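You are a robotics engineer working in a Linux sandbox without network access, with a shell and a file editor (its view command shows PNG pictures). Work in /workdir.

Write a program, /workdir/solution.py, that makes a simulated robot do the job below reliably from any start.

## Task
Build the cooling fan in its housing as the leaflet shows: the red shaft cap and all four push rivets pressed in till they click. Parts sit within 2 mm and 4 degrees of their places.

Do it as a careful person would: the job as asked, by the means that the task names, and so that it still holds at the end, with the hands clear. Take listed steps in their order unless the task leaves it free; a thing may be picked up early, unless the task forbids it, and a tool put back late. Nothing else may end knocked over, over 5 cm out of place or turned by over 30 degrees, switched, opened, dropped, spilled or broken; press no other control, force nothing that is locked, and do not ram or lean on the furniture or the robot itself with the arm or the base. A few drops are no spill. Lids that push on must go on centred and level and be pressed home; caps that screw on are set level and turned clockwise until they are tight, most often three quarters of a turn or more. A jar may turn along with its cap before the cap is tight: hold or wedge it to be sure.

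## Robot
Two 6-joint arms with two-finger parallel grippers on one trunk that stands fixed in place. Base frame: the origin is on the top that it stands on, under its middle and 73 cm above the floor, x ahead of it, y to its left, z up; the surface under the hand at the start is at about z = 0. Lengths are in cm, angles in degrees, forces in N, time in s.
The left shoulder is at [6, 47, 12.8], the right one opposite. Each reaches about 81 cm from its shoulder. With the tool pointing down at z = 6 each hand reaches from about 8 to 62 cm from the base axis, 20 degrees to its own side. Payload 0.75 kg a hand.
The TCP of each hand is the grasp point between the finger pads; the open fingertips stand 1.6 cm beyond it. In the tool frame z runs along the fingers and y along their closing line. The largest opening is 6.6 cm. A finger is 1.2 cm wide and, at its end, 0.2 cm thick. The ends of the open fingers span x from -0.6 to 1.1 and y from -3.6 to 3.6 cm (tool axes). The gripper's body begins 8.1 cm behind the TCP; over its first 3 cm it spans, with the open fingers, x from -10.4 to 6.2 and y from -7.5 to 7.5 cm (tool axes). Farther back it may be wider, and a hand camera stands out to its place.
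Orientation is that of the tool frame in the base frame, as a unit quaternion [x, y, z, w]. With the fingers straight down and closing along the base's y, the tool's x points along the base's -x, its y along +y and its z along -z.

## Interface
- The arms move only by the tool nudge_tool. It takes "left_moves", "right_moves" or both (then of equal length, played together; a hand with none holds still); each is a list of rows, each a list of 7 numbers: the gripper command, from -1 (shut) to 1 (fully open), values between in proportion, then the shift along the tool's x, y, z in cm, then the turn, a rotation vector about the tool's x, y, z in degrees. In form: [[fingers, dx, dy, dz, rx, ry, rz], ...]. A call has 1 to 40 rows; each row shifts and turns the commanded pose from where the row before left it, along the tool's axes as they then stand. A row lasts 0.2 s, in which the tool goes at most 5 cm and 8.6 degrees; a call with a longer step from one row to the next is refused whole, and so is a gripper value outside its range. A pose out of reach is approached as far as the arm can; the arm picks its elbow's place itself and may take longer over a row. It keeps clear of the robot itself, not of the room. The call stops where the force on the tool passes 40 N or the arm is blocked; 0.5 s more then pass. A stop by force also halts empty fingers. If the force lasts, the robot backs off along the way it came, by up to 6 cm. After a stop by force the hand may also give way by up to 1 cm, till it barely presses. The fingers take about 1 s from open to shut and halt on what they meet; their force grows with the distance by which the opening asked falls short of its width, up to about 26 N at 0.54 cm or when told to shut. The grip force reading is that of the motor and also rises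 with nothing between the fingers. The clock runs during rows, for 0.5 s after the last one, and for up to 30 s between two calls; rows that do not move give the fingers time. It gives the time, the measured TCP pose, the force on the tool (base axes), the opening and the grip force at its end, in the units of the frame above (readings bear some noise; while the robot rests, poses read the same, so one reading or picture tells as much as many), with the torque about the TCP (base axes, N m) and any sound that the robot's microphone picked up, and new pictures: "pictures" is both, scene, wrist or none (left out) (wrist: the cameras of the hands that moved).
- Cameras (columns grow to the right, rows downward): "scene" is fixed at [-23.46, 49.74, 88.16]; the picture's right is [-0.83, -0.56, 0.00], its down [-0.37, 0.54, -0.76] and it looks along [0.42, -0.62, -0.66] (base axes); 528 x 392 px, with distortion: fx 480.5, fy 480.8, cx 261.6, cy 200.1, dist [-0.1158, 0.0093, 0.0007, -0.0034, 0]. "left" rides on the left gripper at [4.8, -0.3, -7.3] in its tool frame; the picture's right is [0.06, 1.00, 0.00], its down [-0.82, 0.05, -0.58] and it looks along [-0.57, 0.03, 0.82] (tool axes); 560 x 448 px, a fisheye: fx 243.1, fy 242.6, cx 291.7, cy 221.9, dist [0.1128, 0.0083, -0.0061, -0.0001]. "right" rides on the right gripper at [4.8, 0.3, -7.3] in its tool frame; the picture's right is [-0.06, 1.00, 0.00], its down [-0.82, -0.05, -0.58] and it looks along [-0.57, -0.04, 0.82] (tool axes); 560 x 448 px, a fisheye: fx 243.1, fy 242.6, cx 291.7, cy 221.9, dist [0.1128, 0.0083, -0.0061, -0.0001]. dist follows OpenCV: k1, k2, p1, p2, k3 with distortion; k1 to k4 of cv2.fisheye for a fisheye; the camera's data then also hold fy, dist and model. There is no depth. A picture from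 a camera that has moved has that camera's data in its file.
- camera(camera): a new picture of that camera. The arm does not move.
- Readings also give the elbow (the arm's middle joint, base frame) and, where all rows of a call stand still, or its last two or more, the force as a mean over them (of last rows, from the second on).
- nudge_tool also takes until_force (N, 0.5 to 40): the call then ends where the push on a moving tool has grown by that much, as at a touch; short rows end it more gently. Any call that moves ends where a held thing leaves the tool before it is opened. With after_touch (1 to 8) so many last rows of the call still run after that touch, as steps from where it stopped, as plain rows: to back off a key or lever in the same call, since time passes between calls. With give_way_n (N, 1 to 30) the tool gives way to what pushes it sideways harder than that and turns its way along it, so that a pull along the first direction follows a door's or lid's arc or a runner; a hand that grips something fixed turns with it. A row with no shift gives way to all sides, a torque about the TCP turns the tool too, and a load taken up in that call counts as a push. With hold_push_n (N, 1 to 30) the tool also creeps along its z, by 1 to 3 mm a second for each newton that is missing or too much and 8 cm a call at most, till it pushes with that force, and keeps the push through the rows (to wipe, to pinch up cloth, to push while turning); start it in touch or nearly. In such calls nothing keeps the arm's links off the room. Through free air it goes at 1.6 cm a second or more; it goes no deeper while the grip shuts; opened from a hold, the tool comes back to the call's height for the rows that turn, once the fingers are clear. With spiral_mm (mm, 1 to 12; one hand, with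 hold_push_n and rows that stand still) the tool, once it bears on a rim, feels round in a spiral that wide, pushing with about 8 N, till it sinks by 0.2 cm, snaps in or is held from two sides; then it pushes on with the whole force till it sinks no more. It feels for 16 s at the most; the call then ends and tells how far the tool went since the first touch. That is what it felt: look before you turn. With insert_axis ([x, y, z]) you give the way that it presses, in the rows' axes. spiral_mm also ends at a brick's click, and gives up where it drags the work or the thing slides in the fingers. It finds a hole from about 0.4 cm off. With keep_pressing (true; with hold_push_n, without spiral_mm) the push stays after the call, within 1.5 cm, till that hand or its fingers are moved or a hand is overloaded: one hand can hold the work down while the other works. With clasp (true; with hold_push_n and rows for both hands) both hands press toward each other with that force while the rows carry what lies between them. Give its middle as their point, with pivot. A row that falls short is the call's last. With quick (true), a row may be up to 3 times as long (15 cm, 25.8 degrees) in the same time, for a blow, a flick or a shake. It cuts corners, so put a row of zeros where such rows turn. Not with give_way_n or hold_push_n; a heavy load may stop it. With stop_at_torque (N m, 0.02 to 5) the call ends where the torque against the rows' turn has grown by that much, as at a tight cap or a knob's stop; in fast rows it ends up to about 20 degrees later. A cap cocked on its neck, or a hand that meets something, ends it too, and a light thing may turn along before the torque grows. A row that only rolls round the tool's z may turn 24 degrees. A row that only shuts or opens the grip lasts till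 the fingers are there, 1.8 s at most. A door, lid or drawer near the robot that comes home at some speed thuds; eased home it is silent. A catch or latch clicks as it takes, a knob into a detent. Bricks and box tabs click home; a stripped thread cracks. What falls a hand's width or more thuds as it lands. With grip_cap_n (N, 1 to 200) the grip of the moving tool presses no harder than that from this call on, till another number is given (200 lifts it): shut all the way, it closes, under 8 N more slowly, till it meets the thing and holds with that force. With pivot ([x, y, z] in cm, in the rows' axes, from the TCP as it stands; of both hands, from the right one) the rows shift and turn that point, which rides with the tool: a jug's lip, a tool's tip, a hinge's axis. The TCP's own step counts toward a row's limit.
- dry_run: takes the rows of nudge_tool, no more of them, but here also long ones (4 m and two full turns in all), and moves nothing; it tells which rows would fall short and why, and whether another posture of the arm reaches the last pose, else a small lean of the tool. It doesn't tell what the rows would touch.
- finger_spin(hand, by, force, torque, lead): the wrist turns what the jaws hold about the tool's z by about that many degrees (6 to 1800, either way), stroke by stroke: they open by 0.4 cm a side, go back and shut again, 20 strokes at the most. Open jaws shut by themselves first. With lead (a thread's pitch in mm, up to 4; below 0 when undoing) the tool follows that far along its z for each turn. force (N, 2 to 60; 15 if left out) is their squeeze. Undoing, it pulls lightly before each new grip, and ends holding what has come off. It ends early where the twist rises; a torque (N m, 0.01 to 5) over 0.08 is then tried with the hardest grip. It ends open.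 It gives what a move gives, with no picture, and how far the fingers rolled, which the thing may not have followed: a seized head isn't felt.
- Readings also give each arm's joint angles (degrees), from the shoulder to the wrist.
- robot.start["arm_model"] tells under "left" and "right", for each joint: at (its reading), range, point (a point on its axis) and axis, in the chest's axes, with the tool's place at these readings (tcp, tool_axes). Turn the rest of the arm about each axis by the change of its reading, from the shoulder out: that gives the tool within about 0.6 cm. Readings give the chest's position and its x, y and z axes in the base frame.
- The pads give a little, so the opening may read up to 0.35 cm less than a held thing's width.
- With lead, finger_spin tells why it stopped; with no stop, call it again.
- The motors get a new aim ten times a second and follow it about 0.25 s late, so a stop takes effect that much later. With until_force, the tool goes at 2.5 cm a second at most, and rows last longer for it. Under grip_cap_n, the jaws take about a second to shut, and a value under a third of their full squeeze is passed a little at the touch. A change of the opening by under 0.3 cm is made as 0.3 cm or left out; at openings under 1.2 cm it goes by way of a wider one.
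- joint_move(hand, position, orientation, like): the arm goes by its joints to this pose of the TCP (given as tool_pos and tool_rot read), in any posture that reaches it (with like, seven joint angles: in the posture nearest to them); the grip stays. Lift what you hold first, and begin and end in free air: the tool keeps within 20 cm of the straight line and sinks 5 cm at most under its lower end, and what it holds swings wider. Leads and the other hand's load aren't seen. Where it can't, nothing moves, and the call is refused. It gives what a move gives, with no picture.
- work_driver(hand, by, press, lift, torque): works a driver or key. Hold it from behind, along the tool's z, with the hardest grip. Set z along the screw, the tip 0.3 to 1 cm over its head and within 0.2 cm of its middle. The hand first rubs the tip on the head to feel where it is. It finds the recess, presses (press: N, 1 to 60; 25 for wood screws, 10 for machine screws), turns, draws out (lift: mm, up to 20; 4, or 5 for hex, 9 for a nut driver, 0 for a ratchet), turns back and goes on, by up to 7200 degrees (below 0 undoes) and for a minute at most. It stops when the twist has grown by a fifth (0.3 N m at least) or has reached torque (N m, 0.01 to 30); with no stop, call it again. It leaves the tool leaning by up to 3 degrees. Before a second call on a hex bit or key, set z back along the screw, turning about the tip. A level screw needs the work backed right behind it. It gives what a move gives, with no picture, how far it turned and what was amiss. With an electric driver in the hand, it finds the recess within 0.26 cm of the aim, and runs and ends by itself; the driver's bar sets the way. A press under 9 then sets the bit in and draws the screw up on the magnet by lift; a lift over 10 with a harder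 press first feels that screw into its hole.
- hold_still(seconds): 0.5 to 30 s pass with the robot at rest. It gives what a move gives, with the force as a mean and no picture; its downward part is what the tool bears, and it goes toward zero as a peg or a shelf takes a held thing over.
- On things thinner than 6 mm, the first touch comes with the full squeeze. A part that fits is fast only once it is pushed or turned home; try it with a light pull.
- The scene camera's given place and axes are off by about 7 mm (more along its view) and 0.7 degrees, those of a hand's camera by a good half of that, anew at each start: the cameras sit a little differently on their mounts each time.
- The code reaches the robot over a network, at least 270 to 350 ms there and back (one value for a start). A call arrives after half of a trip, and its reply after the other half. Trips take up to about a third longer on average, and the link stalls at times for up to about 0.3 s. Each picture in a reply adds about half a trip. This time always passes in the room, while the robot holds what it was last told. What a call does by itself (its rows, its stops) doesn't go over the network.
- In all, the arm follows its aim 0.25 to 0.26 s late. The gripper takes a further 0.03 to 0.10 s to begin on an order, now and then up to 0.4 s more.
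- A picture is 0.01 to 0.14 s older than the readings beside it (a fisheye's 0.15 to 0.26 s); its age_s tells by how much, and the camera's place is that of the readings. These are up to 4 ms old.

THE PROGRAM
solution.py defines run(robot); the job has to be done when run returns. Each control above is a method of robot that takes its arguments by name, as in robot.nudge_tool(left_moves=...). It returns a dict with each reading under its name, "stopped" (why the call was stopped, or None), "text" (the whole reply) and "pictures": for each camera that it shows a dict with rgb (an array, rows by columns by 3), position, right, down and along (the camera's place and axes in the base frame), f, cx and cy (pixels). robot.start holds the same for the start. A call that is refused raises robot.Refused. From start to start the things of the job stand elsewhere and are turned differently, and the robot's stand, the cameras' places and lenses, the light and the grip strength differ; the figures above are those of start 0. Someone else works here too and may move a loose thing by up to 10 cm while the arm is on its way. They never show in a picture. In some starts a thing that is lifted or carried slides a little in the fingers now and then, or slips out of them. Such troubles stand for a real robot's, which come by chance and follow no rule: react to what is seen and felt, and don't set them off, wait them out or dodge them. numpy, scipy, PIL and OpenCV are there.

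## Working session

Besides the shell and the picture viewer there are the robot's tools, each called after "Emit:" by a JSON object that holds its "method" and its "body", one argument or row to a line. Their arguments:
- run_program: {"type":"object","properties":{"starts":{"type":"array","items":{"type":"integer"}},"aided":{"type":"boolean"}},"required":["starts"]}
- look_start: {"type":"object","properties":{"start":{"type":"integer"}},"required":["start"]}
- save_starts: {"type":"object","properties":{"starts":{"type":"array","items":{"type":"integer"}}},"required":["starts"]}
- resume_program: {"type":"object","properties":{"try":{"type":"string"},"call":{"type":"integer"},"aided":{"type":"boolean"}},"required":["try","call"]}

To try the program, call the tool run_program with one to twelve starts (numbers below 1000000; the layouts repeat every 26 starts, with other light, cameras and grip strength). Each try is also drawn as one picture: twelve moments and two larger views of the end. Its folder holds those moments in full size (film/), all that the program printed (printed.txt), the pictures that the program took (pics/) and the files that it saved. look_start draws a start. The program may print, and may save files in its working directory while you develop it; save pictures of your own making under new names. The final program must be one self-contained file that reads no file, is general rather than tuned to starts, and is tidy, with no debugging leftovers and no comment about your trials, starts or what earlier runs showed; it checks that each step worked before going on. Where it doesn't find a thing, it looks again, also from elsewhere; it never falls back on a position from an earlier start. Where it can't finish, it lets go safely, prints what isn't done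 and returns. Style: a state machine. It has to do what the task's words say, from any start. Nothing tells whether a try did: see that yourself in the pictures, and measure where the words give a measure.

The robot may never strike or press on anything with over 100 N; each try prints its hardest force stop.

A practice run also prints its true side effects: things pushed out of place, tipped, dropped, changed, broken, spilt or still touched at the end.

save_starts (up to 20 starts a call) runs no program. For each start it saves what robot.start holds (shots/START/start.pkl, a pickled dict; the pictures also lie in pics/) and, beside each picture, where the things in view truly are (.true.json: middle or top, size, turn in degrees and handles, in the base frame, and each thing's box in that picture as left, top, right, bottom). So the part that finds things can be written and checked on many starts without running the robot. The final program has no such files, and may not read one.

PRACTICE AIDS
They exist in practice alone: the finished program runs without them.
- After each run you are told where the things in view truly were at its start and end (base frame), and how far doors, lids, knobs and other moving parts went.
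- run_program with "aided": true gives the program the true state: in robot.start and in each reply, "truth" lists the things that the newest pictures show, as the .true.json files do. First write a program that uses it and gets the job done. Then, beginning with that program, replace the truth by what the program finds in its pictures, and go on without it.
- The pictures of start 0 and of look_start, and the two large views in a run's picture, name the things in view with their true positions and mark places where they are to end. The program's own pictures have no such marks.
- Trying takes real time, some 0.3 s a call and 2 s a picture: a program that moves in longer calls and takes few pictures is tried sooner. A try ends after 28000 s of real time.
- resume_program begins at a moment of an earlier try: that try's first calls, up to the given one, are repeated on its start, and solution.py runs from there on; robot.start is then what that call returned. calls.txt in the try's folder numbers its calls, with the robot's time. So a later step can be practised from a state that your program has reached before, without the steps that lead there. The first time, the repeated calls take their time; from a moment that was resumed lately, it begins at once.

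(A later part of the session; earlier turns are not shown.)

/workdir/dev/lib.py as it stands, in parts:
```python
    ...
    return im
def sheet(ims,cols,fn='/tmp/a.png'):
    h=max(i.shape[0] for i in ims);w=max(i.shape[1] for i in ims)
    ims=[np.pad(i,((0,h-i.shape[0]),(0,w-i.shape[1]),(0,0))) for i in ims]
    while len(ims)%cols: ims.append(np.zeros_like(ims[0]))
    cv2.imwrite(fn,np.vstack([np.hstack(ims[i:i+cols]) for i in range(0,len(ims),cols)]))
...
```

View /workdir/runs/036_start129/film.png

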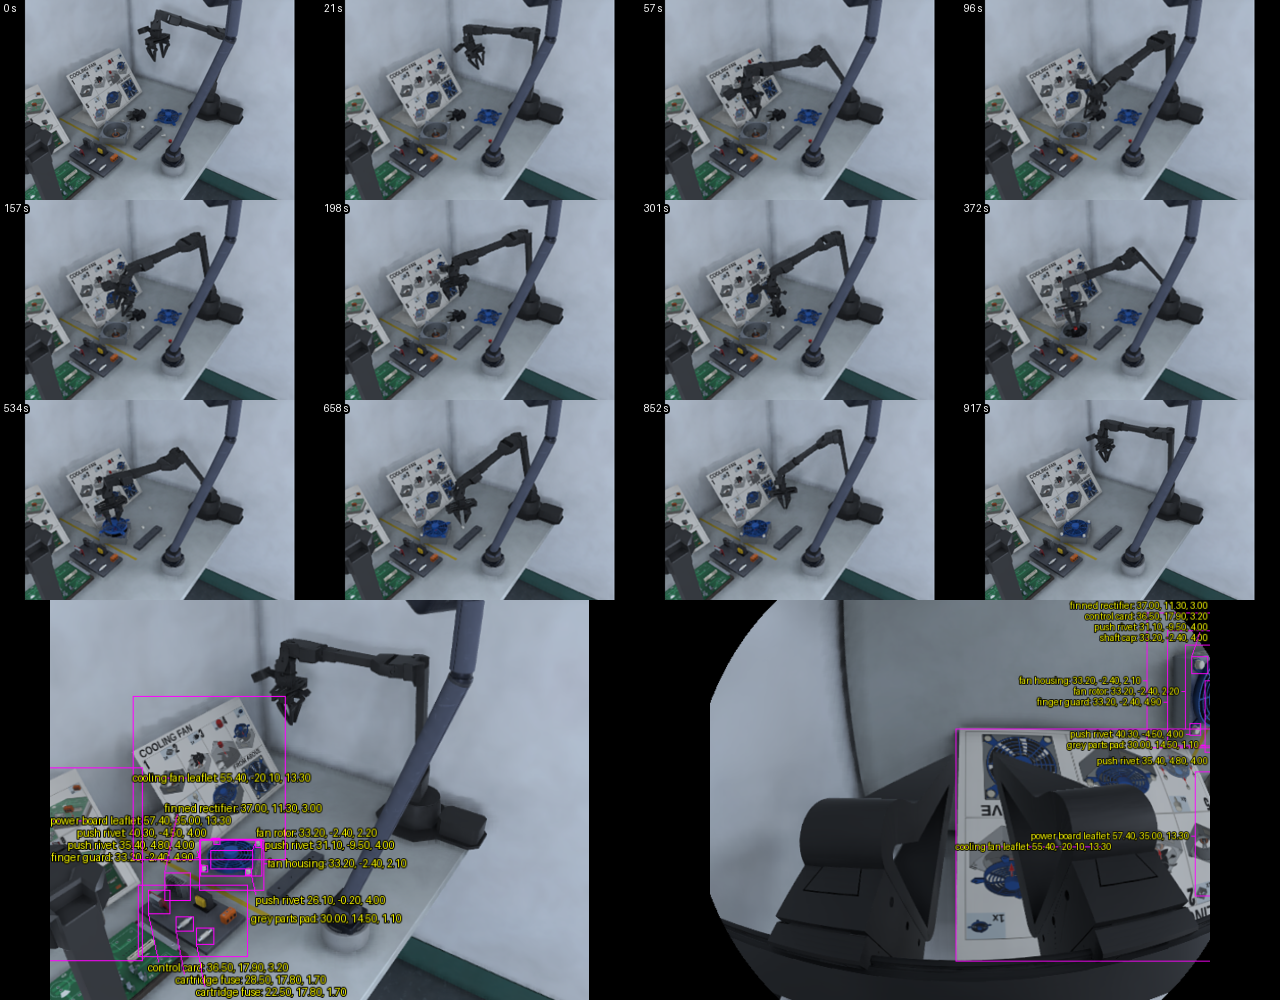

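View /workdir/runs/036_start121/film.png

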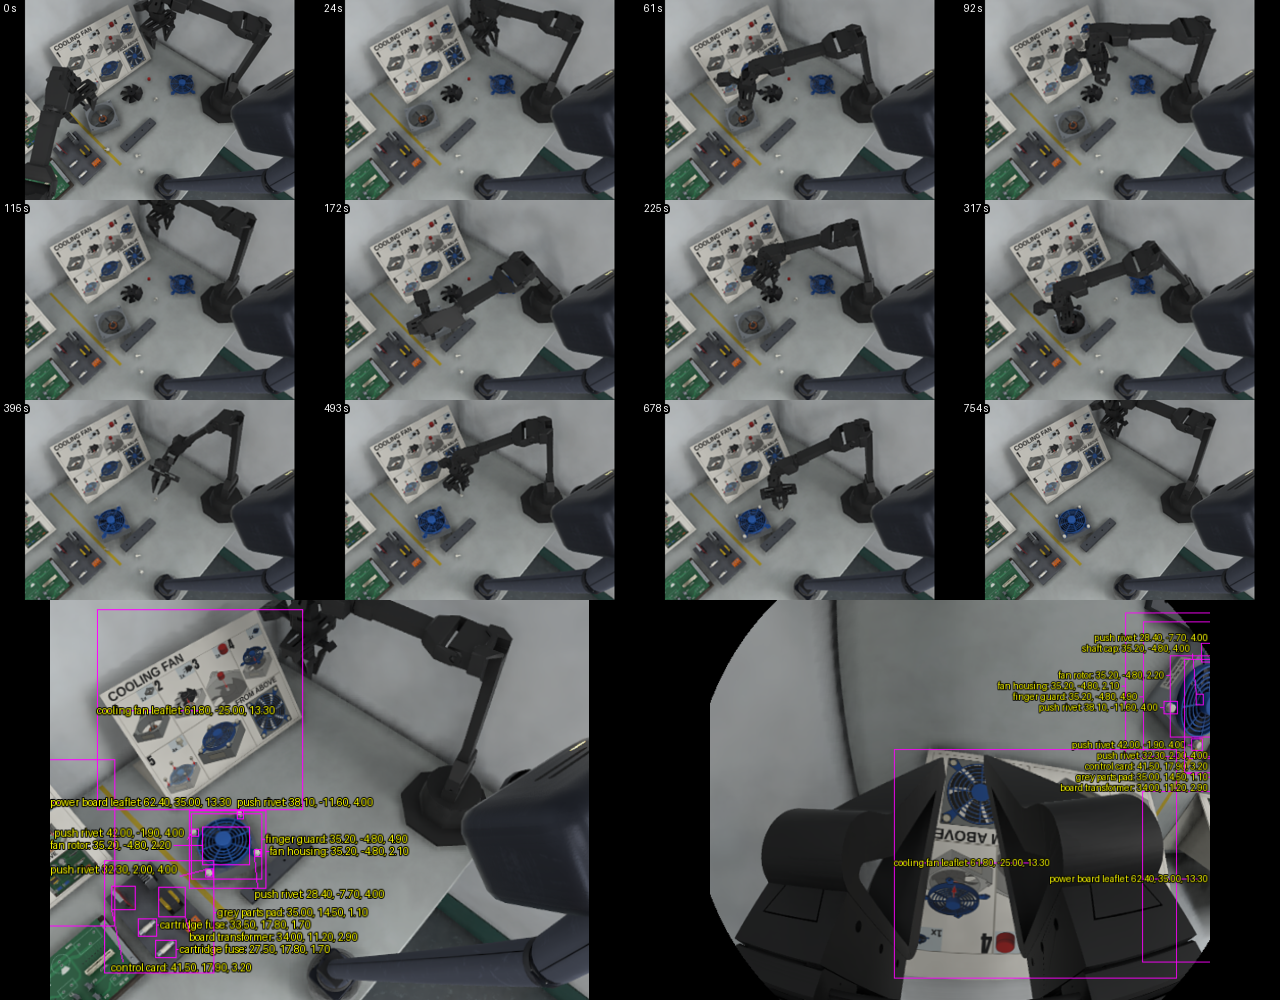

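Emit:
{"method": "run_program", "body": {
  "starts": [7351,20488,93017,154926,281733,366104,472859,538210,649377,710642,855531,987205]
}}

```text
start 7351: the program ran to its end; ended at 810 s after 465 calls; force stops 0; side effects: none; picture: runs/037_start7351/film.png
truly, at the start (base frame, cm): fan housing middle [29.7, -1.2, 2.1], turned -96.0 degrees; fan rotor middle [36.4, -15.2, 1.2], turned -91.0 degrees; finger guard middle [35.7, -45.3, 1.4], turned 70.0 degrees; shaft cap middle [28.0, -13.0, 0.6], turned -172.0 degrees; push rivet middle [11.3, -8.7, 0.7], turned 58.0 degrees; push rivet middle [29.7, -31.9, 0.7], turned -149.0 degrees; push rivet middle [14.4, -34.4, 0.7], turned 138.0 degrees; push rivet middle [10.1, 0.4, 0.7], turned -122.0 degrees; pink parts pad middle [30.0, 55.5, 0.6], turned -90.0 degrees; power board leaflet middle [57.4, 35.0, 13.3], turned -90.0 degrees; control card middle [36.5, 17.9, 3.2], turned 180.0 degrees; cartridge fuse middle [28.5, 17.8, 1.7], turned -90.0 degrees; cartridge fuse middle [22.5, 17.8, 1.7], turned -90.0 degrees; grey parts pad middle [30.0, 14.5, 1.1], turned -90.0 degrees; finned rectifier middle [37.0, 11.3, 3.0], turned 0.0 degrees; cooling fan leaflet middle [55.7, -13.9, 13.3], turned -85.0 degrees
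truly, at the end (base frame, cm): fan housing middle [29.7, -1.3, 2.1], turned -95.0 degrees; fan rotor middle [29.7, -1.2, 2.2], turned -78.0 degrees; finger guard middle [29.8, -1.2, 4.9], turned 175.0 degrees; shaft cap middle [29.7, -1.3, 4.0], turned -161.0 degrees; push rivet middle [35.4, 3.6, 4.0], turned -156.0 degrees; push rivet middle [24.9, 4.4, 4.0], turned -54.0 degrees; push rivet middle [34.5, -6.9, 4.0], turned 118.0 degrees; pink parts pad middle [30.0, 55.5, 0.6], turned -90.0 degrees; power board leaflet middle [57.4, 35.0, 13.3], turned -90.0 degrees; cooling fan leaflet middle [55.7, -13.9, 13.3], turned -85.0 degrees; control card middle [36.5, 17.9, 3.2], turned 180.0 degrees; cartridge fuse middle [28.5, 17.8, 1.7], turned -90.0 degrees; cartridge fuse middle [22.5, 17.8, 1.7], turned -90.0 degrees; grey parts pad middle [30.0, 14.5, 1.1], turned -90.0 degrees; finned rectifier middle [37.0, 11.3, 3.0], turned 0.0 degrees; board transformer middle [29.0, 11.2, 2.9], turned 0.0 degrees
ALIGN: the push rivet is not seen in the fingers
The fan is built.

start 20488: the program ran to its end; ended at 808 s after 450 calls; force stops 0; side effects: none; picture: runs/037_start20488/film.png
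truly, at the start (base frame, cm): fan housing middle [29.7, -3.3, 2.1], turned 82.0 degrees; fan rotor middle [37.2, -20.0, 1.2], turned -90.0 degrees; finger guard middle [31.7, -41.8, 1.4], turned -52.0 degrees; shaft cap middle [10.5, -9.7, 0.6], turned 146.0 degrees; push rivet middle [24.3, -21.1, 0.7], turned -47.0 degrees; push rivet middle [19.6, 4.3, 0.7], turned -92.0 degrees; push rivet middle [39.9, -8.2, 0.7], turned -178.0 degrees; push rivet middle [14.9, -23.2, 0.7], turned -159.0 degrees; power board leaflet middle [57.4, 35.0, 13.3], turned -90.0 degrees; pink parts pad middle [30.0, 55.5, 0.6], turned -90.0 degrees; cooling fan leaflet middle [57.0, -22.8, 13.3], turned -91.0 degrees; control card middle [36.5, 17.9, 3.2], turned 180.0 degrees; cartridge fuse middle [28.5, 17.8, 1.7], turned -90.0 degrees; cartridge fuse middle [22.5, 17.8, 1.7], turned -90.0 degrees; grey parts pad middle [30.0, 14.5, 1.1], turned -90.0 degrees; finned rectifier middle [37.0, 11.3, 3.0], turned 0.0 degrees
truly, at the end (base frame, cm): fan housing middle [29.6, -3.7, 2.1], turned 82.0 degrees; fan rotor middle [29.6, -3.7, 2.2], turned -52.0 degrees; finger guard middle [29.7, -3.7, 4.9], turned -8.0 degrees; shaft cap middle [29.6, -3.7, 4.0], turned 138.0 degrees; push rivet middle [35.5, 0.8, 4.0], turned -40.0 degrees; push rivet middle [34.1, -9.6, 4.0], turned -31.0 degrees; push rivet middle [25.1, 2.2, 4.0], turned -40.0 degrees; push rivet middle [23.7, -8.2, 4.0], turned -42.0 degrees; power board leaflet middle [57.4, 35.0, 13.3], turned -90.0 degrees; cooling fan leaflet middle [57.0, -22.8, 13.3], turned -91.0 degrees; pink parts pad middle [30.0, 55.5, 0.6], turned -90.0 degrees; control card middle [36.5, 17.9, 3.2], turned 180.0 degrees; cartridge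 fuse middle [28.5, 17.8, 1.7], turned -90.0 degrees; cartridge fuse middle [22.5, 17.8, 1.7], turned -90.0 degrees; grey parts pad middle [30.0, 14.5, 1.1], turned -90.0 degrees; finned rectifier middle [37.0, 11.3, 3.0], turned 0.0 degrees
The fan is built.

start 93017: the program ran to its end; ended at 731 s after 436 calls; force stops 0; side effects: none; picture: runs/037_start93017/film.png
truly, at the start (base frame, cm): fan housing middle [36.0, -4.4, 2.1], turned -51.0 degrees; fan rotor middle [35.6, -21.6, 1.2], turned -71.0 degrees; finger guard middle [30.0, -36.5, 1.4], turned -90.0 degrees; shaft cap middle [21.4, -45.4, 0.6], turned -65.0 degrees; push rivet middle [6.7, -28.9, 0.7], turned -152.0 degrees; push rivet middle [23.5, -21.5, 0.7], turned -24.0 degrees; push rivet middle [18.2, 5.5, 0.7], turned 136.0 degrees; push rivet middle [24.2, -5.7, 0.7], turned 79.0 degrees; power board leaflet middle [57.4, 35.0, 13.3], turned -90.0 degrees; pink parts pad middle [30.0, 55.5, 0.6], turned -90.0 degrees; cooling fan leaflet middle [57.1, -23.5, 13.3], turned -91.0 degrees; control card middle [36.5, 17.9, 3.2], turned 180.0 degrees; rivet rack middle [19.0, -9.0, 0.8], turned -90.0 degrees; cartridge fuse middle [28.5, 17.8, 1.7], turned -90.0 degrees; cartridge fuse middle [22.5, 17.8, 1.7], turned -90.0 degrees; finned rectifier middle [37.0, 11.3, 3.0], turned 0.0 degrees
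truly, at the end (base frame, cm): fan housing middle [35.6, -4.4, 2.1], turned -52.0 degrees; fan rotor middle [35.7, -4.4, 2.2], turned -50.0 degrees; finger guard middle [35.6, -4.4, 4.9], turned -52.0 degrees; shaft cap middle [35.6, -4.4, 4.0], turned 63.0 degrees; push rivet middle [34.7, -11.8, 4.0], turned -176.0 degrees; push rivet middle [43.0, -5.4, 4.0], turned -79.0 degrees; push rivet middle [28.3, -3.5, 4.0], turned -23.0 degrees; push rivet middle [36.6, 2.9, 4.0], turned -176.0 degrees; cooling fan leaflet middle [57.1, -23.5, 13.3], turned -91.0 degrees; power board leaflet middle [57.4, 35.0, 13.3], turned -90.0 degrees; pink parts pad middle [30.0, 55.5, 0.6], turned -90.0 degrees; control card middle [36.5, 17.9, 3.2], turned 180.0 degrees; cartridge fuse middle [28.5, 17.8, 1.7], turned -90.0 degrees; cartridge fuse middle [22.5, 17.8, 1.7], turned -90.0 degrees; finned rectifier middle [37.0, 11.3, 3.0], turned 0.0 degrees; grey parts pad middle [30.0, 14.5, 1.1], turned -90.0 degrees
The fan is built.

start 154926: the program ran to its end; ended at 1075 s after 568 calls; force stops 0; side effects: none; picture: runs/037_start154926/film.png
truly, at the start (base frame, cm): fan housing middle [30.8, -4.7, 2.1], turned -88.0 degrees; fan rotor middle [34.3, -23.9, 1.2], turned -96.0 degrees; finger guard middle [12.2, -28.9, 1.4], turned 2.0 degrees; shaft cap middle [26.2, -14.7, 0.6], turned 11.0 degrees; push rivet middle [13.4, -6.6, 0.7], turned -93.0 degrees; push rivet middle [12.6, 0.2, 0.7], turned 136.0 degrees; push rivet middle [17.6, 4.7, 0.7], turned 119.0 degrees; push rivet middle [31.9, -35.6, 0.7], turned 178.0 degrees; cooling fan leaflet middle [53.0, -32.5, 13.3], turned -93.0 degrees; power board leaflet middle [57.4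, 35.0, 13.3], turned -90.0 degrees; pink parts pad middle [30.0, 55.5, 0.6], turned -90.0 degrees; control card middle [36.5, 17.9, 3.2], turned 180.0 degrees; cartridge fuse middle [28.5, 17.8, 1.7], turned -90.0 degrees; rivet rack middle [19.0, -9.0, 0.8], turned -90.0 degrees; cartridge fuse middle [22.5, 17.8, 1.7], turned -90.0 degrees; grey parts pad middle [30.0, 14.5, 1.1], turned -90.0 degrees
truly, at the end (base frame, cm): fan housing middle [30.6, -4.7, 2.1], turned -87.0 degrees; fan rotor middle [30.6, -4.7, 2.2], turned -100.0 degrees; finger guard middle [30.6, -4.7, 4.9], turned 93.0 degrees; shaft cap middle [30.6, -4.7, 4.0], turned 0.0 degrees; push rivet middle [25.7, -10.2, 4.0], turned -38.0 degrees; push rivet middle [36.2, -9.6, 4.0], turned 123.0 degrees; push rivet middle [35.6, 0.9, 4.0], turned -67.0 degrees; cooling fan leaflet middle [53.0, -32.5, 13.3], turned -93.0 degrees; power board leaflet middle [57.4, 35.0, 13.3], turned -90.0 degrees; pink parts pad middle [30.0, 55.5, 0.6], turned -90.0 degrees; control card middle [36.5, 17.9, 3.2], turned 180.0 degrees; cartridge fuse middle [28.5, 17.8, 1.7], turned -90.0 degrees; cartridge fuse middle [22.5, 17.8, 1.7], turned -90.0 degrees; grey parts pad middle [30.0, 14.5, 1.1], turned -90.0 degrees; finned rectifier middle [37.0, 11.3, 3.0], turned 0.0 degrees; board transformer middle [29.0, 11.2, 2.9], turned 0.0 degrees
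CHECK: the finger guard is not home
CHECK: the finger guard is not home
CHECK: the push rivet is not home
The fan is built.

start 281733: the program ran to its end; ended at 701 s after 416 calls; force stops 0; side effects: none; picture: runs/037_start281733/film.png
truly, at the start (base frame, cm): fan housing middle [31.4, -4.3, 2.1], turned -35.0 degrees; fan rotor middle [34.5, -21.5, 1.2], turned -90.0 degrees; finger guard middle [35.3, -35.0, 1.4], turned 93.0 degrees; shaft cap middle [43.7, -0.3, 0.6], turned 166.0 degrees; push rivet middle [12.6, -9.1, 0.7], turned 27.0 degrees; push rivet middle [42.6, -23.3, 0.7], turned 91.0 degrees; push rivet middle [24.6, -15.6, 0.7], turned 3.0 degrees; push rivet middle [25.9, -20.6, 0.7], turned -26.0 degrees; power board leaflet middle [57.4, 35.0, 13.3], turned -90.0 degrees; pink parts pad middle [30.0, 55.5, 0.6], turned -90.0 degrees; cooling fan leaflet middle [57.4, -22.0, 13.3], turned -90.0 degrees; control card middle [36.5, 17.9, 3.2], turned 180.0 degrees; cartridge fuse middle [28.5, 17.8, 1.7], turned -90.0 degrees; cartridge fuse middle [22.5, 17.8, 1.7], turned -90.0 degrees; grey parts pad middle [30.0, 14.5, 1.1], turned -90.0 degrees; finned rectifier middle [37.0, 11.3, 3.0], turned 0.0 degrees
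truly, at the end (base frame, cm): fan housing middle [31.3, -4.7, 2.1], turned -36.0 degrees; fan rotor middle [31.3, -4.6, 2.2], turned -94.0 degrees; finger guard middle [31.2, -4.7, 4.9], turned 144.0 degrees; shaft cap middle [31.3, -4.7, 4.0], turned 175.0 degrees; push rivet middle [32.4, -12.0, 4.0], turned -38.0 degrees; push rivet middle [23.9, -5.8, 4.0], turned -3.0 degrees; push rivet middle [38.6, -3.5, 4.0], turned -78.0 degrees; push rivet middle [30.2, 2.7, 4.0], turned -67.0 degrees; power board leaflet middle [57.4, 35.0, 13.3], turned -90.0 degrees; pink parts pad middle [30.0, 55.5, 0.6], turned -90.0 degrees; cooling fan leaflet middle [57.4, -22.0, 13.3], turned -90.0 degrees; control card middle [36.5, 17.9, 3.2], turned 180.0 degrees; cartridge fuse middle [28.5, 17.8, 1.7], turned -90.0 degrees; cartridge fuse middle [22.5, 17.8, 1.7], turned -90.0 degrees; grey parts pad middle [30.0, 14.5, 1.1], turned -90.0 degrees; finned rectifier middle [37.0, 11.3, 3.0], turned 0.0 degrees
The fan is built.

start 366104: the program ran to its end; ended at 1052 s after 540 calls; force stops 0; side effects: none; picture: runs/037_start366104/film.png
truly, at the start (base frame, cm): fan housing middle [36.6, -4.0, 2.1], turned -87.0 degrees; fan rotor middle [39.5, -18.4, 1.2], turned -85.0 degrees; finger guard middle [24.7, -34.3, 1.4], turned -106.0 degrees; shaft cap middle [42.6, -38.4, 0.6], turned 144.0 degrees; push rivet middle [45.9, -6.4, 0.7], turned -130.0 degrees; push rivet middle [27.0, -11.5, 0.7], turned -79.0 degrees; push rivet middle [17.6, -10.7, 0.7], turned 149.0 degrees; push rivet middle [26.6, 5.1, 0.7], turned -12.0 degrees; board transformer middle [34.0, 11.2, 2.9], turned 0.0 degrees; finned rectifier middle [42.0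, 11.3, 3.0], turned 0.0 degrees; terminal block middle [27.0, 11.2, 2.0], turned -90.0 degrees; grey parts pad middle [35.0, 14.5, 1.1], turned -90.0 degrees; control card middle [41.5, 17.9, 3.2], turned 180.0 degrees; cartridge fuse middle [33.5, 17.8, 1.7], turned -90.0 degrees; cartridge fuse middle [27.5, 17.8, 1.7], turned -90.0 degrees; rivet rack middle [24.0, -9.0, 0.8], turned -90.0 degrees
truly, at the end (base frame, cm): fan housing middle [34.6, -3.5, 2.1], turned -87.0 degrees; fan rotor middle [34.6, -3.5, 2.2], turned -69.0 degrees; finger guard middle [34.6, -3.5, 4.9], turned -177.0 degrees; shaft cap middle [34.6, -3.5, 4.0], turned 176.0 degrees; push rivet middle [40.1, -8.5, 4.0], turned -45.0 degrees; push rivet middle [29.6, -8.9, 4.0], turned -53.0 degrees; push rivet middle [39.6, 2.0, 4.0], turned -156.0 degrees; push rivet middle [29.1, 1.5, 4.0], turned -26.0 degrees; cooling fan leaflet middle [59.8, -23.4, 13.3], turned -86.0 degrees; pink parts pad middle [35.0, 55.5, 0.6], turned -90.0 degrees; power board leaflet middle [62.4, 35.0, 13.3], turned -90.0 degrees; control card middle [41.5, 17.9, 3.2], turned 180.0 degrees; cartridge fuse middle [33.5, 17.8, 1.7], turned -90.0 degrees; cartridge fuse middle [27.5, 17.8, 1.7], turned -90.0 degrees; grey parts pad middle [35.0, 14.5, 1.1], turned -90.0 degrees; board transformer middle [34.0, 11.2, 2.9], turned 0.0 degrees
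SET_DOWN: stopped in row 9 (right hand): the held thing left the tool; the commanded pose is now the measured one
The fan is built.

start 472859: the program ran to its end; ended at 853 s after 494 calls; force stops 0; side effects: none; picture: runs/037_start472859/film.png
truly, at the start (base frame, cm): fan housing middle [31.4, -4.3, 2.1], turned -35.0 degrees; fan rotor middle [34.5, -21.5, 1.2], turned -90.0 degrees; finger guard middle [35.3, -35.0, 1.4], turned 93.0 degrees; shaft cap middle [43.7, -0.3, 0.6], turned 166.0 degrees; push rivet middle [12.6, -9.1, 0.7], turned 27.0 degrees; push rivet middle [42.6, -23.3, 0.7], turned 91.0 degrees; push rivet middle [24.6, -15.6, 0.7], turned 3.0 degrees; push rivet middle [25.9, -20.6, 0.7], turned -26.0 degrees; power board leaflet middle [57.4, 35.0, 13.3], turned -90.0 degrees; pink parts pad middle [30.0, 55.5, 0.6], turned -90.0 degrees; cooling fan leaflet middle [57.4, -22.0, 13.3], turned -90.0 degrees; control card middle [36.5, 17.9, 3.2], turned 180.0 degrees; cartridge fuse middle [28.5, 17.8, 1.7], turned -90.0 degrees; cartridge fuse middle [22.5, 17.8, 1.7], turned -90.0 degrees; grey parts pad middle [30.0, 14.5, 1.1], turned -90.0 degrees; finned rectifier middle [37.0, 11.3, 3.0], turned 0.0 degrees
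truly, at the end (base frame, cm): fan housing middle [31.2, -4.3, 2.1], turned -34.0 degrees; fan rotor middle [31.2, -4.3, 2.2], turned -106.0 degrees; finger guard middle [31.1, -4.4, 4.9], turned 56.0 degrees; shaft cap middle [31.2, -4.3, 4.0], turned 176.0 degrees; push rivet middle [32.6, -11.6, 4.0], turned -39.0 degrees; push rivet middle [23.9, -5.7, 4.0], turned -1.0 degrees; push rivet middle [38.5, -3.0, 4.0], turned -59.0 degrees; push rivet middle [29.8, 2.9, 4.0], turned -90.0 degrees; cooling fan leaflet middle [57.4, -22.0, 13.3], turned -90.0 degrees; power board leaflet middle [57.4, 35.0, 13.3], turned -90.0 degrees; pink parts pad middle [30.0, 55.5, 0.6], turned -90.0 degrees; control card middle [36.5, 17.9, 3.2], turned 180.0 degrees; cartridge fuse middle [28.5, 17.8, 1.7], turned -90.0 degrees; cartridge fuse middle [22.5, 17.8, 1.7], turned -90.0 degrees; grey parts pad middle [30.0, 14.5, 1.1], turned -90.0 degrees; finned rectifier middle [37.0, 11.3, 3.0], turned 0.0 degrees
CARRY: stopped in row 7 (right hand): the held thing left the tool; the commanded pose is now the measured one
CHECK: the push rivet is not home
The fan is built.

start 538210: the program ran to its end; ended at 995 s after 536 calls; force stops 0; side effects: none; picture: runs/037_start538210/film.png
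truly, at the start (base frame, cm): fan housing middle [35.6, -5.4, 2.1], turned 89.0 degrees; fan rotor middle [39.2, -23.8, 1.2], turned -92.0 degrees; finger guard middle [32.0, -39.6, 1.4], turned 24.0 degrees; shaft cap middle [43.6, -37.1, 0.6], turned 116.0 degrees; push rivet middle [19.2, -2.2, 0.7], turned 148.0 degrees; push rivet middle [20.6, -27.4, 0.7], turned 137.0 degrees; push rivet middle [11.4, 1.1, 0.7], turned -43.0 degrees; push rivet middle [30.5, -18.0, 0.7], turned -52.0 degrees; pink parts pad middle [35.0, 55.5, 0.6], turned -90.0 degrees; power board leaflet middle [62.4, 35.0, 13.3], turned -90.0 degrees; cooling fan leaflet middle [58.0, -27.3, 13.3], turned -89.0 degrees; rivet rack middle [24.0, -9.0, 0.8], turned -90.0 degrees; control card middle [41.5, 17.9, 3.2], turned 180.0 degrees; cartridge fuse middle [33.5, 17.8, 1.7], turned -90.0 degrees; cartridge fuse middle [27.5, 17.8, 1.7], turned -90.0 degrees; grey parts pad middle [35.0, 14.5, 1.1], turned -90.0 degrees
truly, at the end (base frame, cm): fan housing middle [39.8, -9.0, 2.1], turned 90.0 degrees; fan rotor middle [39.8, -9.0, 2.2], turned -59.0 degrees; finger guard middle [39.8, -9.0, 4.9], turned 90.0 degrees; shaft cap middle [39.8, -9.0, 4.0], turned 117.0 degrees; push rivet middle [34.6, -14.3, 4.0], turned 129.0 degrees; push rivet middle [45.1, -3.7, 4.0], turned -179.0 degrees; push rivet middle [34.6, -3.8, 4.0], turned -13.0 degrees; push rivet middle [45.1, -14.2, 4.0], turned -83.0 degrees; cooling fan leaflet middle [58.0, -27.3, 13.3], turned -89.0 degrees; pink parts pad middle [35.0, 55.5, 0.6], turned -90.0 degrees; power board leaflet middle [62.4, 35.0, 13.3], turned -90.0 degrees; control card middle [41.5, 17.9, 3.2], turned 180.0 degrees; cartridge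 fuse middle [33.5, 17.8, 1.7], turned -90.0 degrees; cartridge fuse middle [27.5, 17.8, 1.7], turned -90.0 degrees; rivet rack middle [24.0, -9.0, 0.8], turned -90.0 degrees; grey parts pad middle [35.0, 14.5, 1.1], turned -90.0 degrees
CARRY: stopped in row 1 (right hand): the held thing left the tool; the commanded pose is now the measured one
ALIGN: the housing is not where it was
The fan is built.

start 649377: the program ran to its end; ended at 741 s after 423 calls; force stops 0; side effects: none; picture: runs/037_start649377/film.png
truly, at the start (base frame, cm): fan housing middle [36.0, -10.5, 2.1], turned -90.0 degrees; fan rotor middle [38.8, -25.9, 1.2], turned -76.0 degrees; finger guard middle [37.0, -42.3, 1.4], turned 120.0 degrees; shaft cap middle [10.3, -18.9, 0.6], turned -50.0 degrees; push rivet middle [15.5, -20.0, 0.7], turned 73.0 degrees; push rivet middle [45.2, -1.1, 0.7], turned 149.0 degrees; push rivet middle [35.7, -1.2, 0.7], turned -90.0 degrees; push rivet middle [27.8, -12.8, 0.7], turned -54.0 degrees; board transformer middle [34.0, 6.2, 2.9], turned 0.0 degrees; terminal block middle [27.0, 6.2, 2.0], turned -90.0 degrees; finned rectifier middle [42.0, 6.3, 3.0], turned 0.0 degrees; cartridge fuse middle [27.5, 12.8, 1.7], turned -90.0 degrees; grey parts pad middle [35.0, 9.5, 1.1], turned -90.0 degrees; cartridge fuse middle [33.5, 12.8, 1.7], turned -90.0 degrees; control card middle [41.5, 12.9, 3.2], turned 180.0 degrees; rivet rack middle [24.0, -14.0, 0.8], turned -90.0 degrees
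truly, at the end (base frame, cm): fan housing middle [36.0, -10.4, 2.1], turned -91.0 degrees; fan rotor middle [36.1, -10.4, 2.2], turned -52.0 degrees; finger guard middle [36.1, -10.4, 4.9], turned 179.0 degrees; shaft cap middle [36.0, -10.4, 4.0], turned -78.0 degrees; push rivet middle [41.4, -5.3, 4.0], turned 149.0 degrees; push rivet middle [30.7, -15.6, 4.0], turned 123.0 degrees; push rivet middle [30.9, -5.1, 4.0], turned 150.0 degrees; push rivet middle [41.2, -15.8, 4.0], turned -51.0 degrees; cooling fan leaflet middle [60.2, -33.9, 13.3], turned -86.0 degrees; pink parts pad middle [35.0, 50.5, 0.6], turned -90.0 degrees; power board leaflet middle [62.4, 30.0, 13.3], turned -90.0 degrees; control card middle [41.5, 12.9, 3.2], turned 180.0 degrees; cartridge fuse middle [33.5, 12.8, 1.7], turned -90.0 degrees; cartridge fuse middle [27.5, 12.8, 1.7], turned -90.0 degrees; grey parts pad middle [35.0, 9.5, 1.1], turned -90.0 degrees; rivet rack middle [24.0, -14.0, 0.8], turned -90.0 degrees
The fan is built.

start 710642: the program ran to its end; ended at 736 s after 435 calls; force stops 0; side effects: none; picture: runs/037_start710642/film.png
truly, at the start (base frame, cm): fan housing middle [35.6, -5.4, 2.1], turned 89.0 degrees; fan rotor middle [39.2, -23.8, 1.2], turned -92.0 degrees; finger guard middle [32.0, -39.6, 1.4], turned 24.0 degrees; shaft cap middle [43.6, -37.1, 0.6], turned 116.0 degrees; push rivet middle [19.2, -2.2, 0.7], turned 148.0 degrees; push rivet middle [20.6, -27.4, 0.7], turned 137.0 degrees; push rivet middle [11.4, 1.1, 0.7], turned -43.0 degrees; push rivet middle [30.5, -18.0, 0.7], turned -52.0 degrees; board transformer middle [34.0, 11.2, 2.9], turned 0.0 degrees; terminal block middle [27.0, 11.2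, 2.0], turned -90.0 degrees; rivet rack middle [24.0, -9.0, 0.8], turned -90.0 degrees; finned rectifier middle [42.0, 11.3, 3.0], turned 0.0 degrees; grey parts pad middle [35.0, 14.5, 1.1], turned -90.0 degrees; cartridge fuse middle [27.5, 17.8, 1.7], turned -90.0 degrees; cartridge fuse middle [33.5, 17.8, 1.7], turned -90.0 degrees; cooling fan leaflet middle [58.0, -27.3, 13.3], turned -89.0 degrees
truly, at the end (base frame, cm): fan housing middle [35.6, -6.0, 2.1], turned 90.0 degrees; fan rotor middle [35.6, -5.9, 2.2], turned -57.0 degrees; finger guard middle [35.7, -6.0, 4.9], turned 0.0 degrees; shaft cap middle [35.6, -6.0, 4.0], turned -155.0 degrees; push rivet middle [40.9, -11.2, 4.0], turned 150.0 degrees; push rivet middle [30.4, -11.2, 4.0], turned 143.0 degrees; push rivet middle [30.4, -0.7, 4.0], turned -56.0 degrees; push rivet middle [40.9, -0.7, 4.0], turned -104.0 degrees; cooling fan leaflet middle [58.0, -27.3, 13.3], turned -89.0 degrees; pink parts pad middle [35.0, 55.5, 0.6], turned -90.0 degrees; control card middle [41.5, 17.9, 3.2], turned 180.0 degrees; power board leaflet middle [62.4, 35.0, 13.3], turned -90.0 degrees; cartridge fuse middle [33.5, 17.8, 1.7], turned -90.0 degrees; cartridge fuse middle [27.5, 17.8, 1.7], turned -90.0 degrees; grey parts pad middle [35.0, 14.5, 1.1], turned -90.0 degrees; board transformer middle [34.0, 11.2, 2.9], turned 0.0 degrees
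The fan is built.

start 855531: the program ran to its end; ended at 763 s after 452 calls; force stops 0; side effects: none; picture: runs/037_start855531/film.png
truly, at the start (base frame, cm): fan housing middle [36.0, -10.5, 2.1], turned -90.0 degrees; fan rotor middle [38.8, -25.9, 1.2], turned -76.0 degrees; finger guard middle [37.0, -42.3, 1.4], turned 120.0 degrees; shaft cap middle [10.3, -18.9, 0.6], turned -50.0 degrees; push rivet middle [15.5, -20.0, 0.7], turned 73.0 degrees; push rivet middle [45.2, -1.1, 0.7], turned 149.0 degrees; push rivet middle [35.7, -1.2, 0.7], turned -90.0 degrees; push rivet middle [27.8, -12.8, 0.7], turned -54.0 degrees; pink parts pad middle [35.0, 50.5, 0.6], turned -90.0 degrees; cooling fan leaflet middle [60.2, -33.9, 13.3], turned -86.0 degrees; power board leaflet middle [62.4, 30.0, 13.3], turned -90.0 degrees; contact tip rack middle [26.0, 75.5, 0.6], turned -90.0 degrees; control card middle [41.5, 12.9, 3.2], turned 180.0 degrees; rivet rack middle [24.0, -14.0, 0.8], turned -90.0 degrees; cartridge fuse middle [33.5, 12.8, 1.7], turned -90.0 degrees; cartridge fuse middle [27.5, 12.8, 1.7], turned -90.0 degrees
truly, at the end (base frame, cm): fan housing middle [35.7, -10.6, 2.1], turned -91.0 degrees; fan rotor middle [35.7, -10.6, 2.2], turned -58.0 degrees; finger guard middle [35.7, -10.6, 4.9], turned 179.0 degrees; shaft cap middle [35.7, -10.6, 4.0], turned -80.0 degrees; push rivet middle [30.5, -5.3, 4.0], turned 140.0 degrees; push rivet middle [41.0, -5.4, 4.0], turned 134.0 degrees; push rivet middle [40.9, -15.9, 4.0], turned -47.0 degrees; push rivet middle [30.4, -15.8, 4.0], turned -32.0 degrees; cooling fan leaflet middle [60.2, -33.9, 13.3], turned -86.0 degrees; pink parts pad middle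 [35.0, 50.5, 0.6], turned -90.0 degrees; power board leaflet middle [62.4, 30.0, 13.3], turned -90.0 degrees; rivet rack middle [24.0, -14.0, 0.8], turned -90.0 degrees; contact tip rack middle [26.0, 75.5, 0.6], turned -90.0 degrees; control card middle [41.5, 12.9, 3.2], turned 180.0 degrees; cartridge fuse middle [33.5, 12.8, 1.7], turned -90.0 degrees; cartridge fuse middle [27.5, 12.8, 1.7], turned -90.0 degrees
CHECK: the push rivet is not home
The fan is built.

start 987205: the program ran to its end; ended at 715 s after 433 calls; force stops 0; side effects: none; picture: runs/037_start987205/film.png
truly, at the start (base frame, cm): fan housing middle [37.8, -3.4, 2.1], turned 19.0 degrees; fan rotor middle [36.1, -21.4, 1.2], turned -72.0 degrees; finger guard middle [18.8, -29.9, 1.4], turned 8.0 degrees; shaft cap middle [7.2, -8.9, 0.6], turned -82.0 degrees; push rivet middle [25.5, -9.0, 0.7], turned -66.0 degrees; push rivet middle [13.1, -0.9, 0.7], turned 159.0 degrees; push rivet middle [41.7, -32.8, 0.7], turned -2.0 degrees; push rivet middle [14.5, -18.7, 0.7], turned 65.0 degrees; pink parts pad middle [30.0, 55.5, 0.6], turned -90.0 degrees; power board leaflet middle [57.4, 35.0, 13.3], turned -90.0 degrees; control card middle [36.5, 17.9, 3.2], turned 180.0 degrees; cartridge fuse middle [28.5, 17.8, 1.7], turned -90.0 degrees; cartridge fuse middle [22.5, 17.8, 1.7], turned -90.0 degrees; grey parts pad middle [30.0, 14.5, 1.1], turned -90.0 degrees; finned rectifier middle [37.0, 11.3, 3.0], turned 0.0 degrees; cooling fan leaflet middle [57.1, -22.7, 13.3], turned -90.0 degrees
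truly, at the end (base frame, cm): fan housing middle [37.6, -3.9, 2.1], turned 17.0 degrees; fan rotor middle [37.6, -3.9, 2.2], turned -86.0 degrees; finger guard middle [37.6, -3.9, 4.9], turned 107.0 degrees; shaft cap middle [37.6, -3.9, 4.0], turned -117.0 degrees; push rivet middle [41.1, 2.6, 4.0], turned -136.0 degrees; push rivet middle [34.0, -10.5, 4.0], turned 139.0 degrees; push rivet middle [44.1, -7.5, 4.0], turned -81.0 degrees; push rivet middle [31.0, -0.4, 4.0], turned -140.0 degrees; pink parts pad middle [30.0, 55.5, 0.6], turned -90.0 degrees; power board leaflet middle [57.4, 35.0, 13.3], turned -90.0 degrees; cooling fan leaflet middle [57.1, -22.7, 13.3], turned -90.0 degrees; control card middle [36.5, 17.9, 3.2], turned 180.0 degrees; cartridge fuse middle [28.5, 17.8, 1.7], turned -90.0 degrees; cartridge fuse middle [22.5, 17.8, 1.7], turned -90.0 degrees; grey parts pad middle [30.0, 14.5, 1.1], turned -90.0 degrees; finned rectifier middle [37.0, 11.3, 3.0], turned 0.0 degrees
The fan is built.
```

```bash
cd /workdir; python - <<'EOF'
import cv2, numpy as np, glob
def crop(f, size=110, out=560):
    im=cv2.imread(f); i=im.astype(int)
    blue=((i[...,0]>1.6*i[...,2])&(i[...,0]>60)).astype(np.float32)
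    s=cv2.blur(blue,(35,35)); y,x=np.unravel_index(s.argmax(),s.shape)
    t=cv2.resize(cv2.getRectSubPix(im,(size,size),(float(x),float(y))),(out,out),interpolation=cv2.INTER_CUBIC)
    cv2.putText(t,f.split('/')[1],(5,18),0,0.6,(0,255,255),1); return t
cv2.imwrite('/tmp/a.png',np.hstack([crop(sorted(glob.glob(f'runs/037_start{s}/film/*.png'))[-1]) for s in (7351,154926)]))
EOF
```

```text
(no output)
```

View /tmp/a.png

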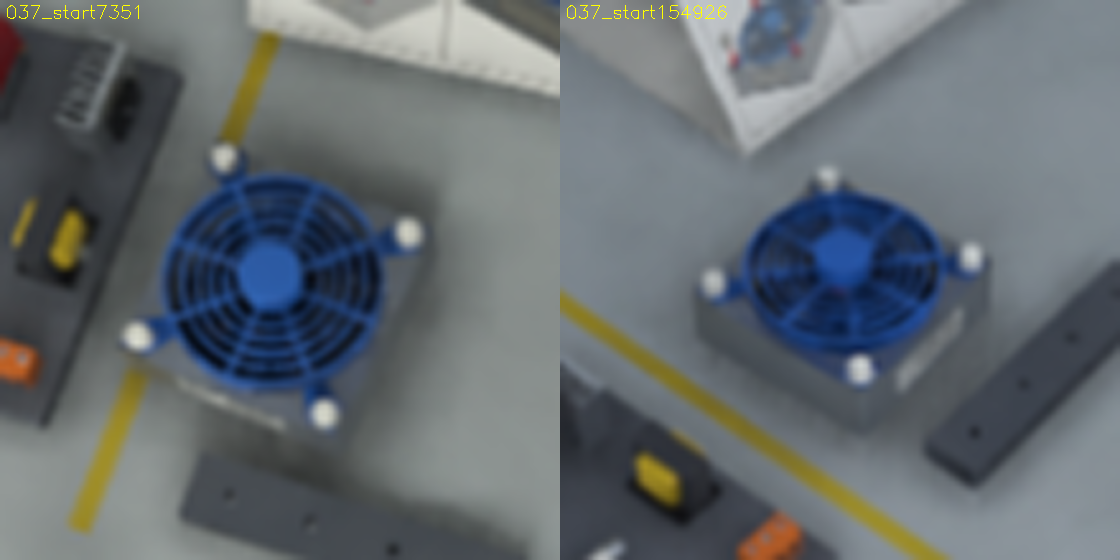

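View /workdir/runs/037_start538210/film.png

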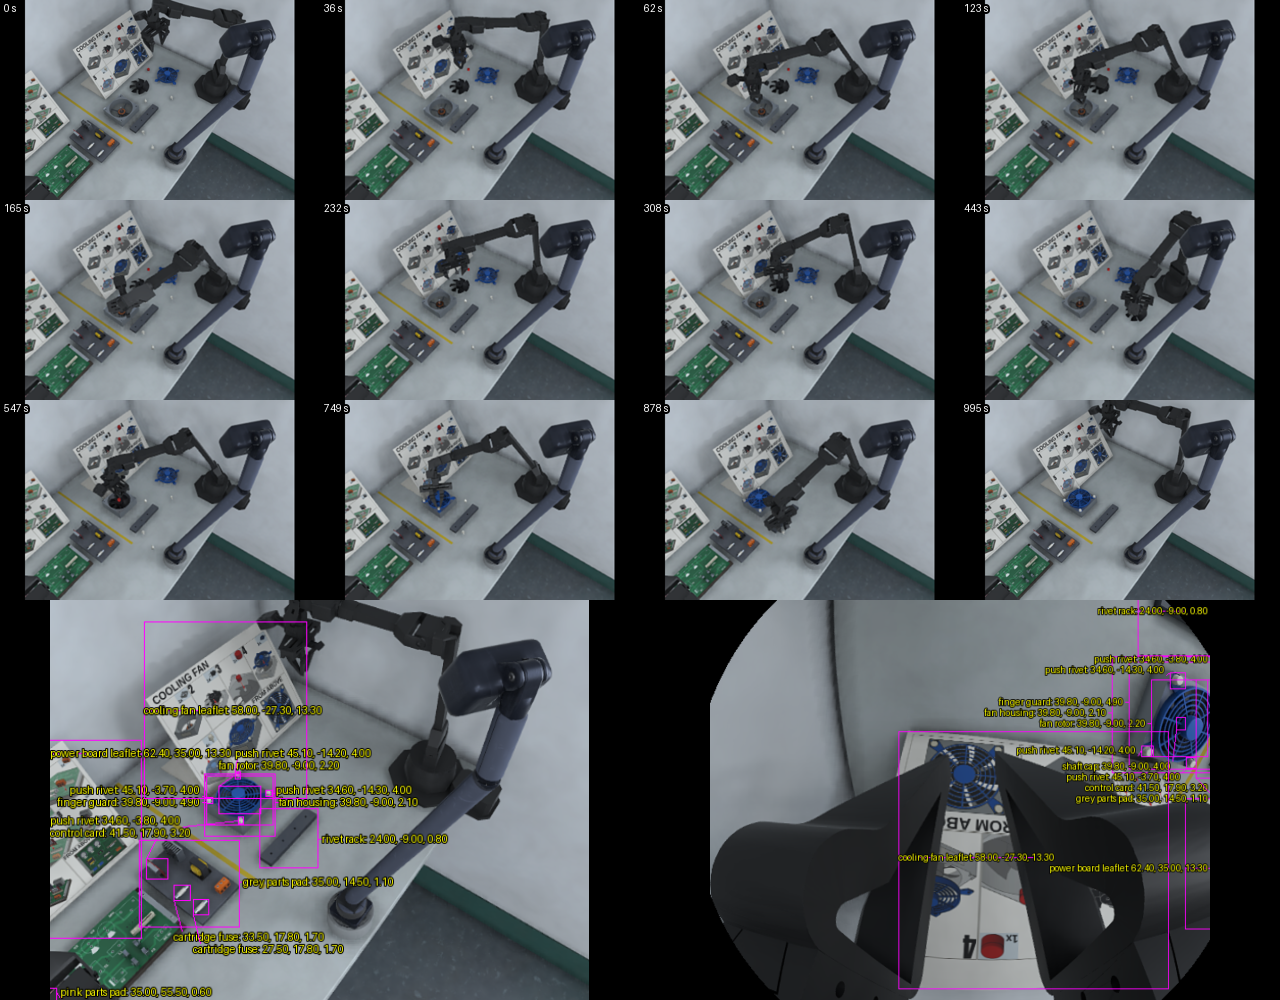

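```bash
cd /workdir; grep -n "def sees_seated" -A22 solution.py; grep -n "^GUARD = " -A8 solution.py; python - <<'EOF'
import cv2, numpy as np, glob
def num(p): return int(p.split('/')[-1].split('_')[0])
fs=sorted(glob.glob('runs/037_start154926/pics/*_right.png'), key=num)
sel=[]
for f in fs:
    i=cv2.imread(f).astype(int); b=((i[...,0]>1.6*i[...,2])&(i[...,0]>60))[20:260,180:400].sum()
    if b>5000: sel.append(f)
print([num(f) for f in sel])
tiles=[]
for f in sel[:24]:
    t=cv2.resize(cv2.imread(f)[0:300,110:470],(210,175),interpolation=cv2.INTER_AREA); cv2.putText(t,str(num(f)),(5,15),0,0.5,(0,255,255),1); tiles.append(t)
while len(tiles)%6: tiles.append(0*tiles[0])
cv2.imwrite('/tmp/a.png',np.vstack([np.hstack(tiles[i:i+6]) for i in range(0,len(tiles),6)]))
EOF
```

```text
1826:    def sees_seated(self, view):
1827-        """Whether a view shows the part in its seat."""
1828-        part, seat = self.part, self.fan @ self.seat
1829-        fit = search([view], part.seated_edges, [seat], 6, (0.3, 0.3, 0.3, 2, 2, 5), (3, 2, 2))
1830-        if part is ROTOR:       # in its seat it covers the motor's red coils
1831-            hub = view.indices(view.project(carry(seat, ring(1.5, HUB_TOP, 36, 0)[:, POINT])))
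1832-            if np.percentile(view.channels[RED][hub], 90) > 0.08:
1833-                return False
1834-        return fit.good(0.45 if part.small else 0.65, 10) and self.seat_of(fit.pose) is not None
1835-
1836-    # ----- the states -----
1837-
1838-    def prepare(self):
1839-        if self.robot.start["left_tool_pos"][1] < 30:
1840-            self.robot.joint_move(hand="left", position=[35, 40, 26], orientation=[0, 1, 0, 0])
1841-        self.hand.take_aim()
1842-        return State.LEARN_FINGERS
1843-
1844-    def learn_fingers(self):
1845-        self.tries += 1
1846-        self.go_to_lookout((13, 64, 47, 30)[self.tries % 4], 36, -5)
1847-        views = []
1848-        for opening in (1.6, 3.3, 4.9, FULL_OPENING):
1305:GUARD = Part(
1306-    name="finger guard", edges=guard_edges,
1307-    body=((0, 0, GUARD_RADIUS, 0, GUARD_TOP), (0, 0, KNOB_RADIUS, 0, KNOB_TOP),
1308-          *((x, y, 1.0, 0, EAR_TOP) for x, y in HOLES)),
1309-    middle=KNOB_TOP, tilts=(0,), spins=range(-44, 45, 4), spot=("blueness", 5.0, 7.5),
1310-    mark=Mark(KNOB_RADIUS, -1, BLUE, 0.15, 6),
1311-    grips=round_grips(1.95, 5.0, 3.16), held_edges=guard_edges, play=(0.3, 0.1, 0.3, 2, 4, 4),
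1312-    seated_edges=guard_edges, seat=GUARD_SEAT, seat_turns=range(0, 360, 90),
1313-    lifts=(1.8, 1.3), steps=(0.9, 0.6, 0.3, 0.0, -0.3), slack=0.19, release=4.4,
[21, 180, 193, 197, 201, 215, 221, 224, 228, 231, 234, 238, 241, 246, 257, 260, 263, 276, 282, 285, 288, 291, 298, 307, 317, 320, 328, 339, 618]
```

View /tmp/a.png

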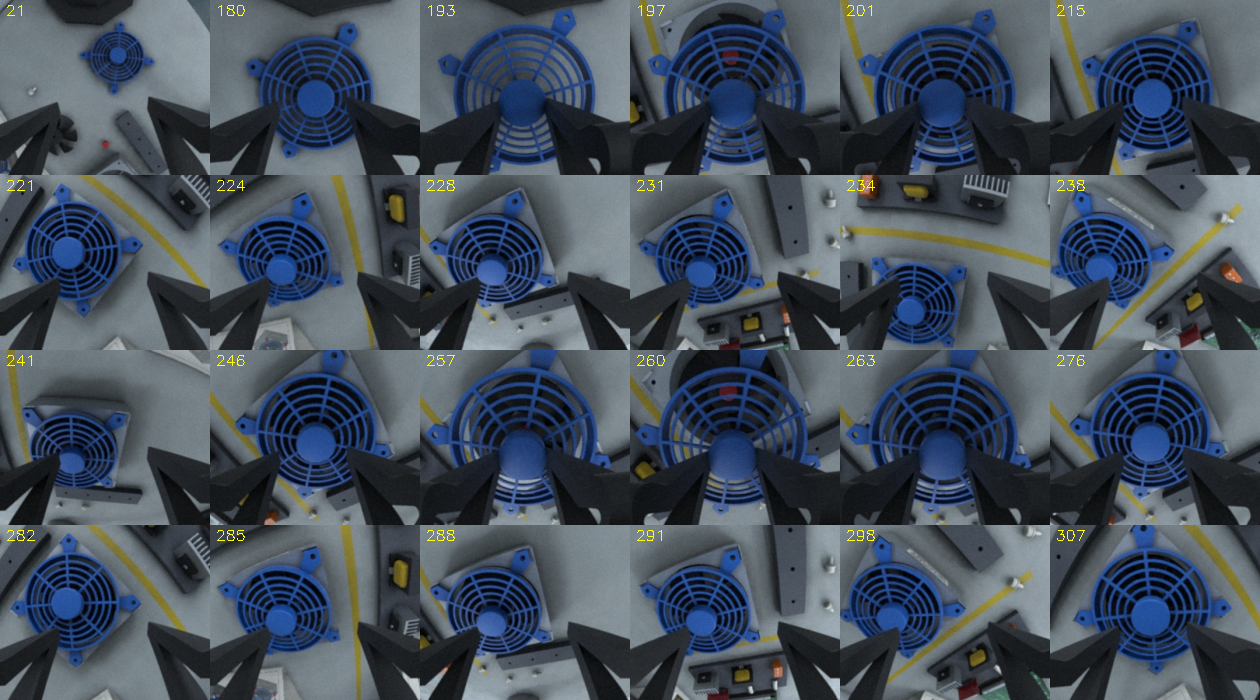

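```bash
cd /workdir; md5sum solution.py; md5sum runs/03[4-7]_start*/solution.py | cut -d' ' -f1 | sort | uniq -c; P="runs/03[4-7]_start*/printed.txt"; echo "built: $(grep -l 'The fan is built' $P | wc -l)"; echo "slips: $(cat $P | grep -c 'left the tool') in $(grep -l 'left the tool' $P | wc -l) tries"; echo "not home: $(cat $P | grep -c 'not home') in $(grep -l 'not home' $P | wc -l) tries"; cat $P | grep -v "left the tool\|not home\|is built" | sort | uniq -c
```

```text
5cacee22989f03e7a8b66e2df93184c9  solution.py
     38 5cacee22989f03e7a8b66e2df93184c9
built: 38
slips: 11 in 8 tries
not home: 12 in 9 tries
      1 ALIGN: the housing is not where it was
      1 ALIGN: the push rivet is not seen in the fingers
```

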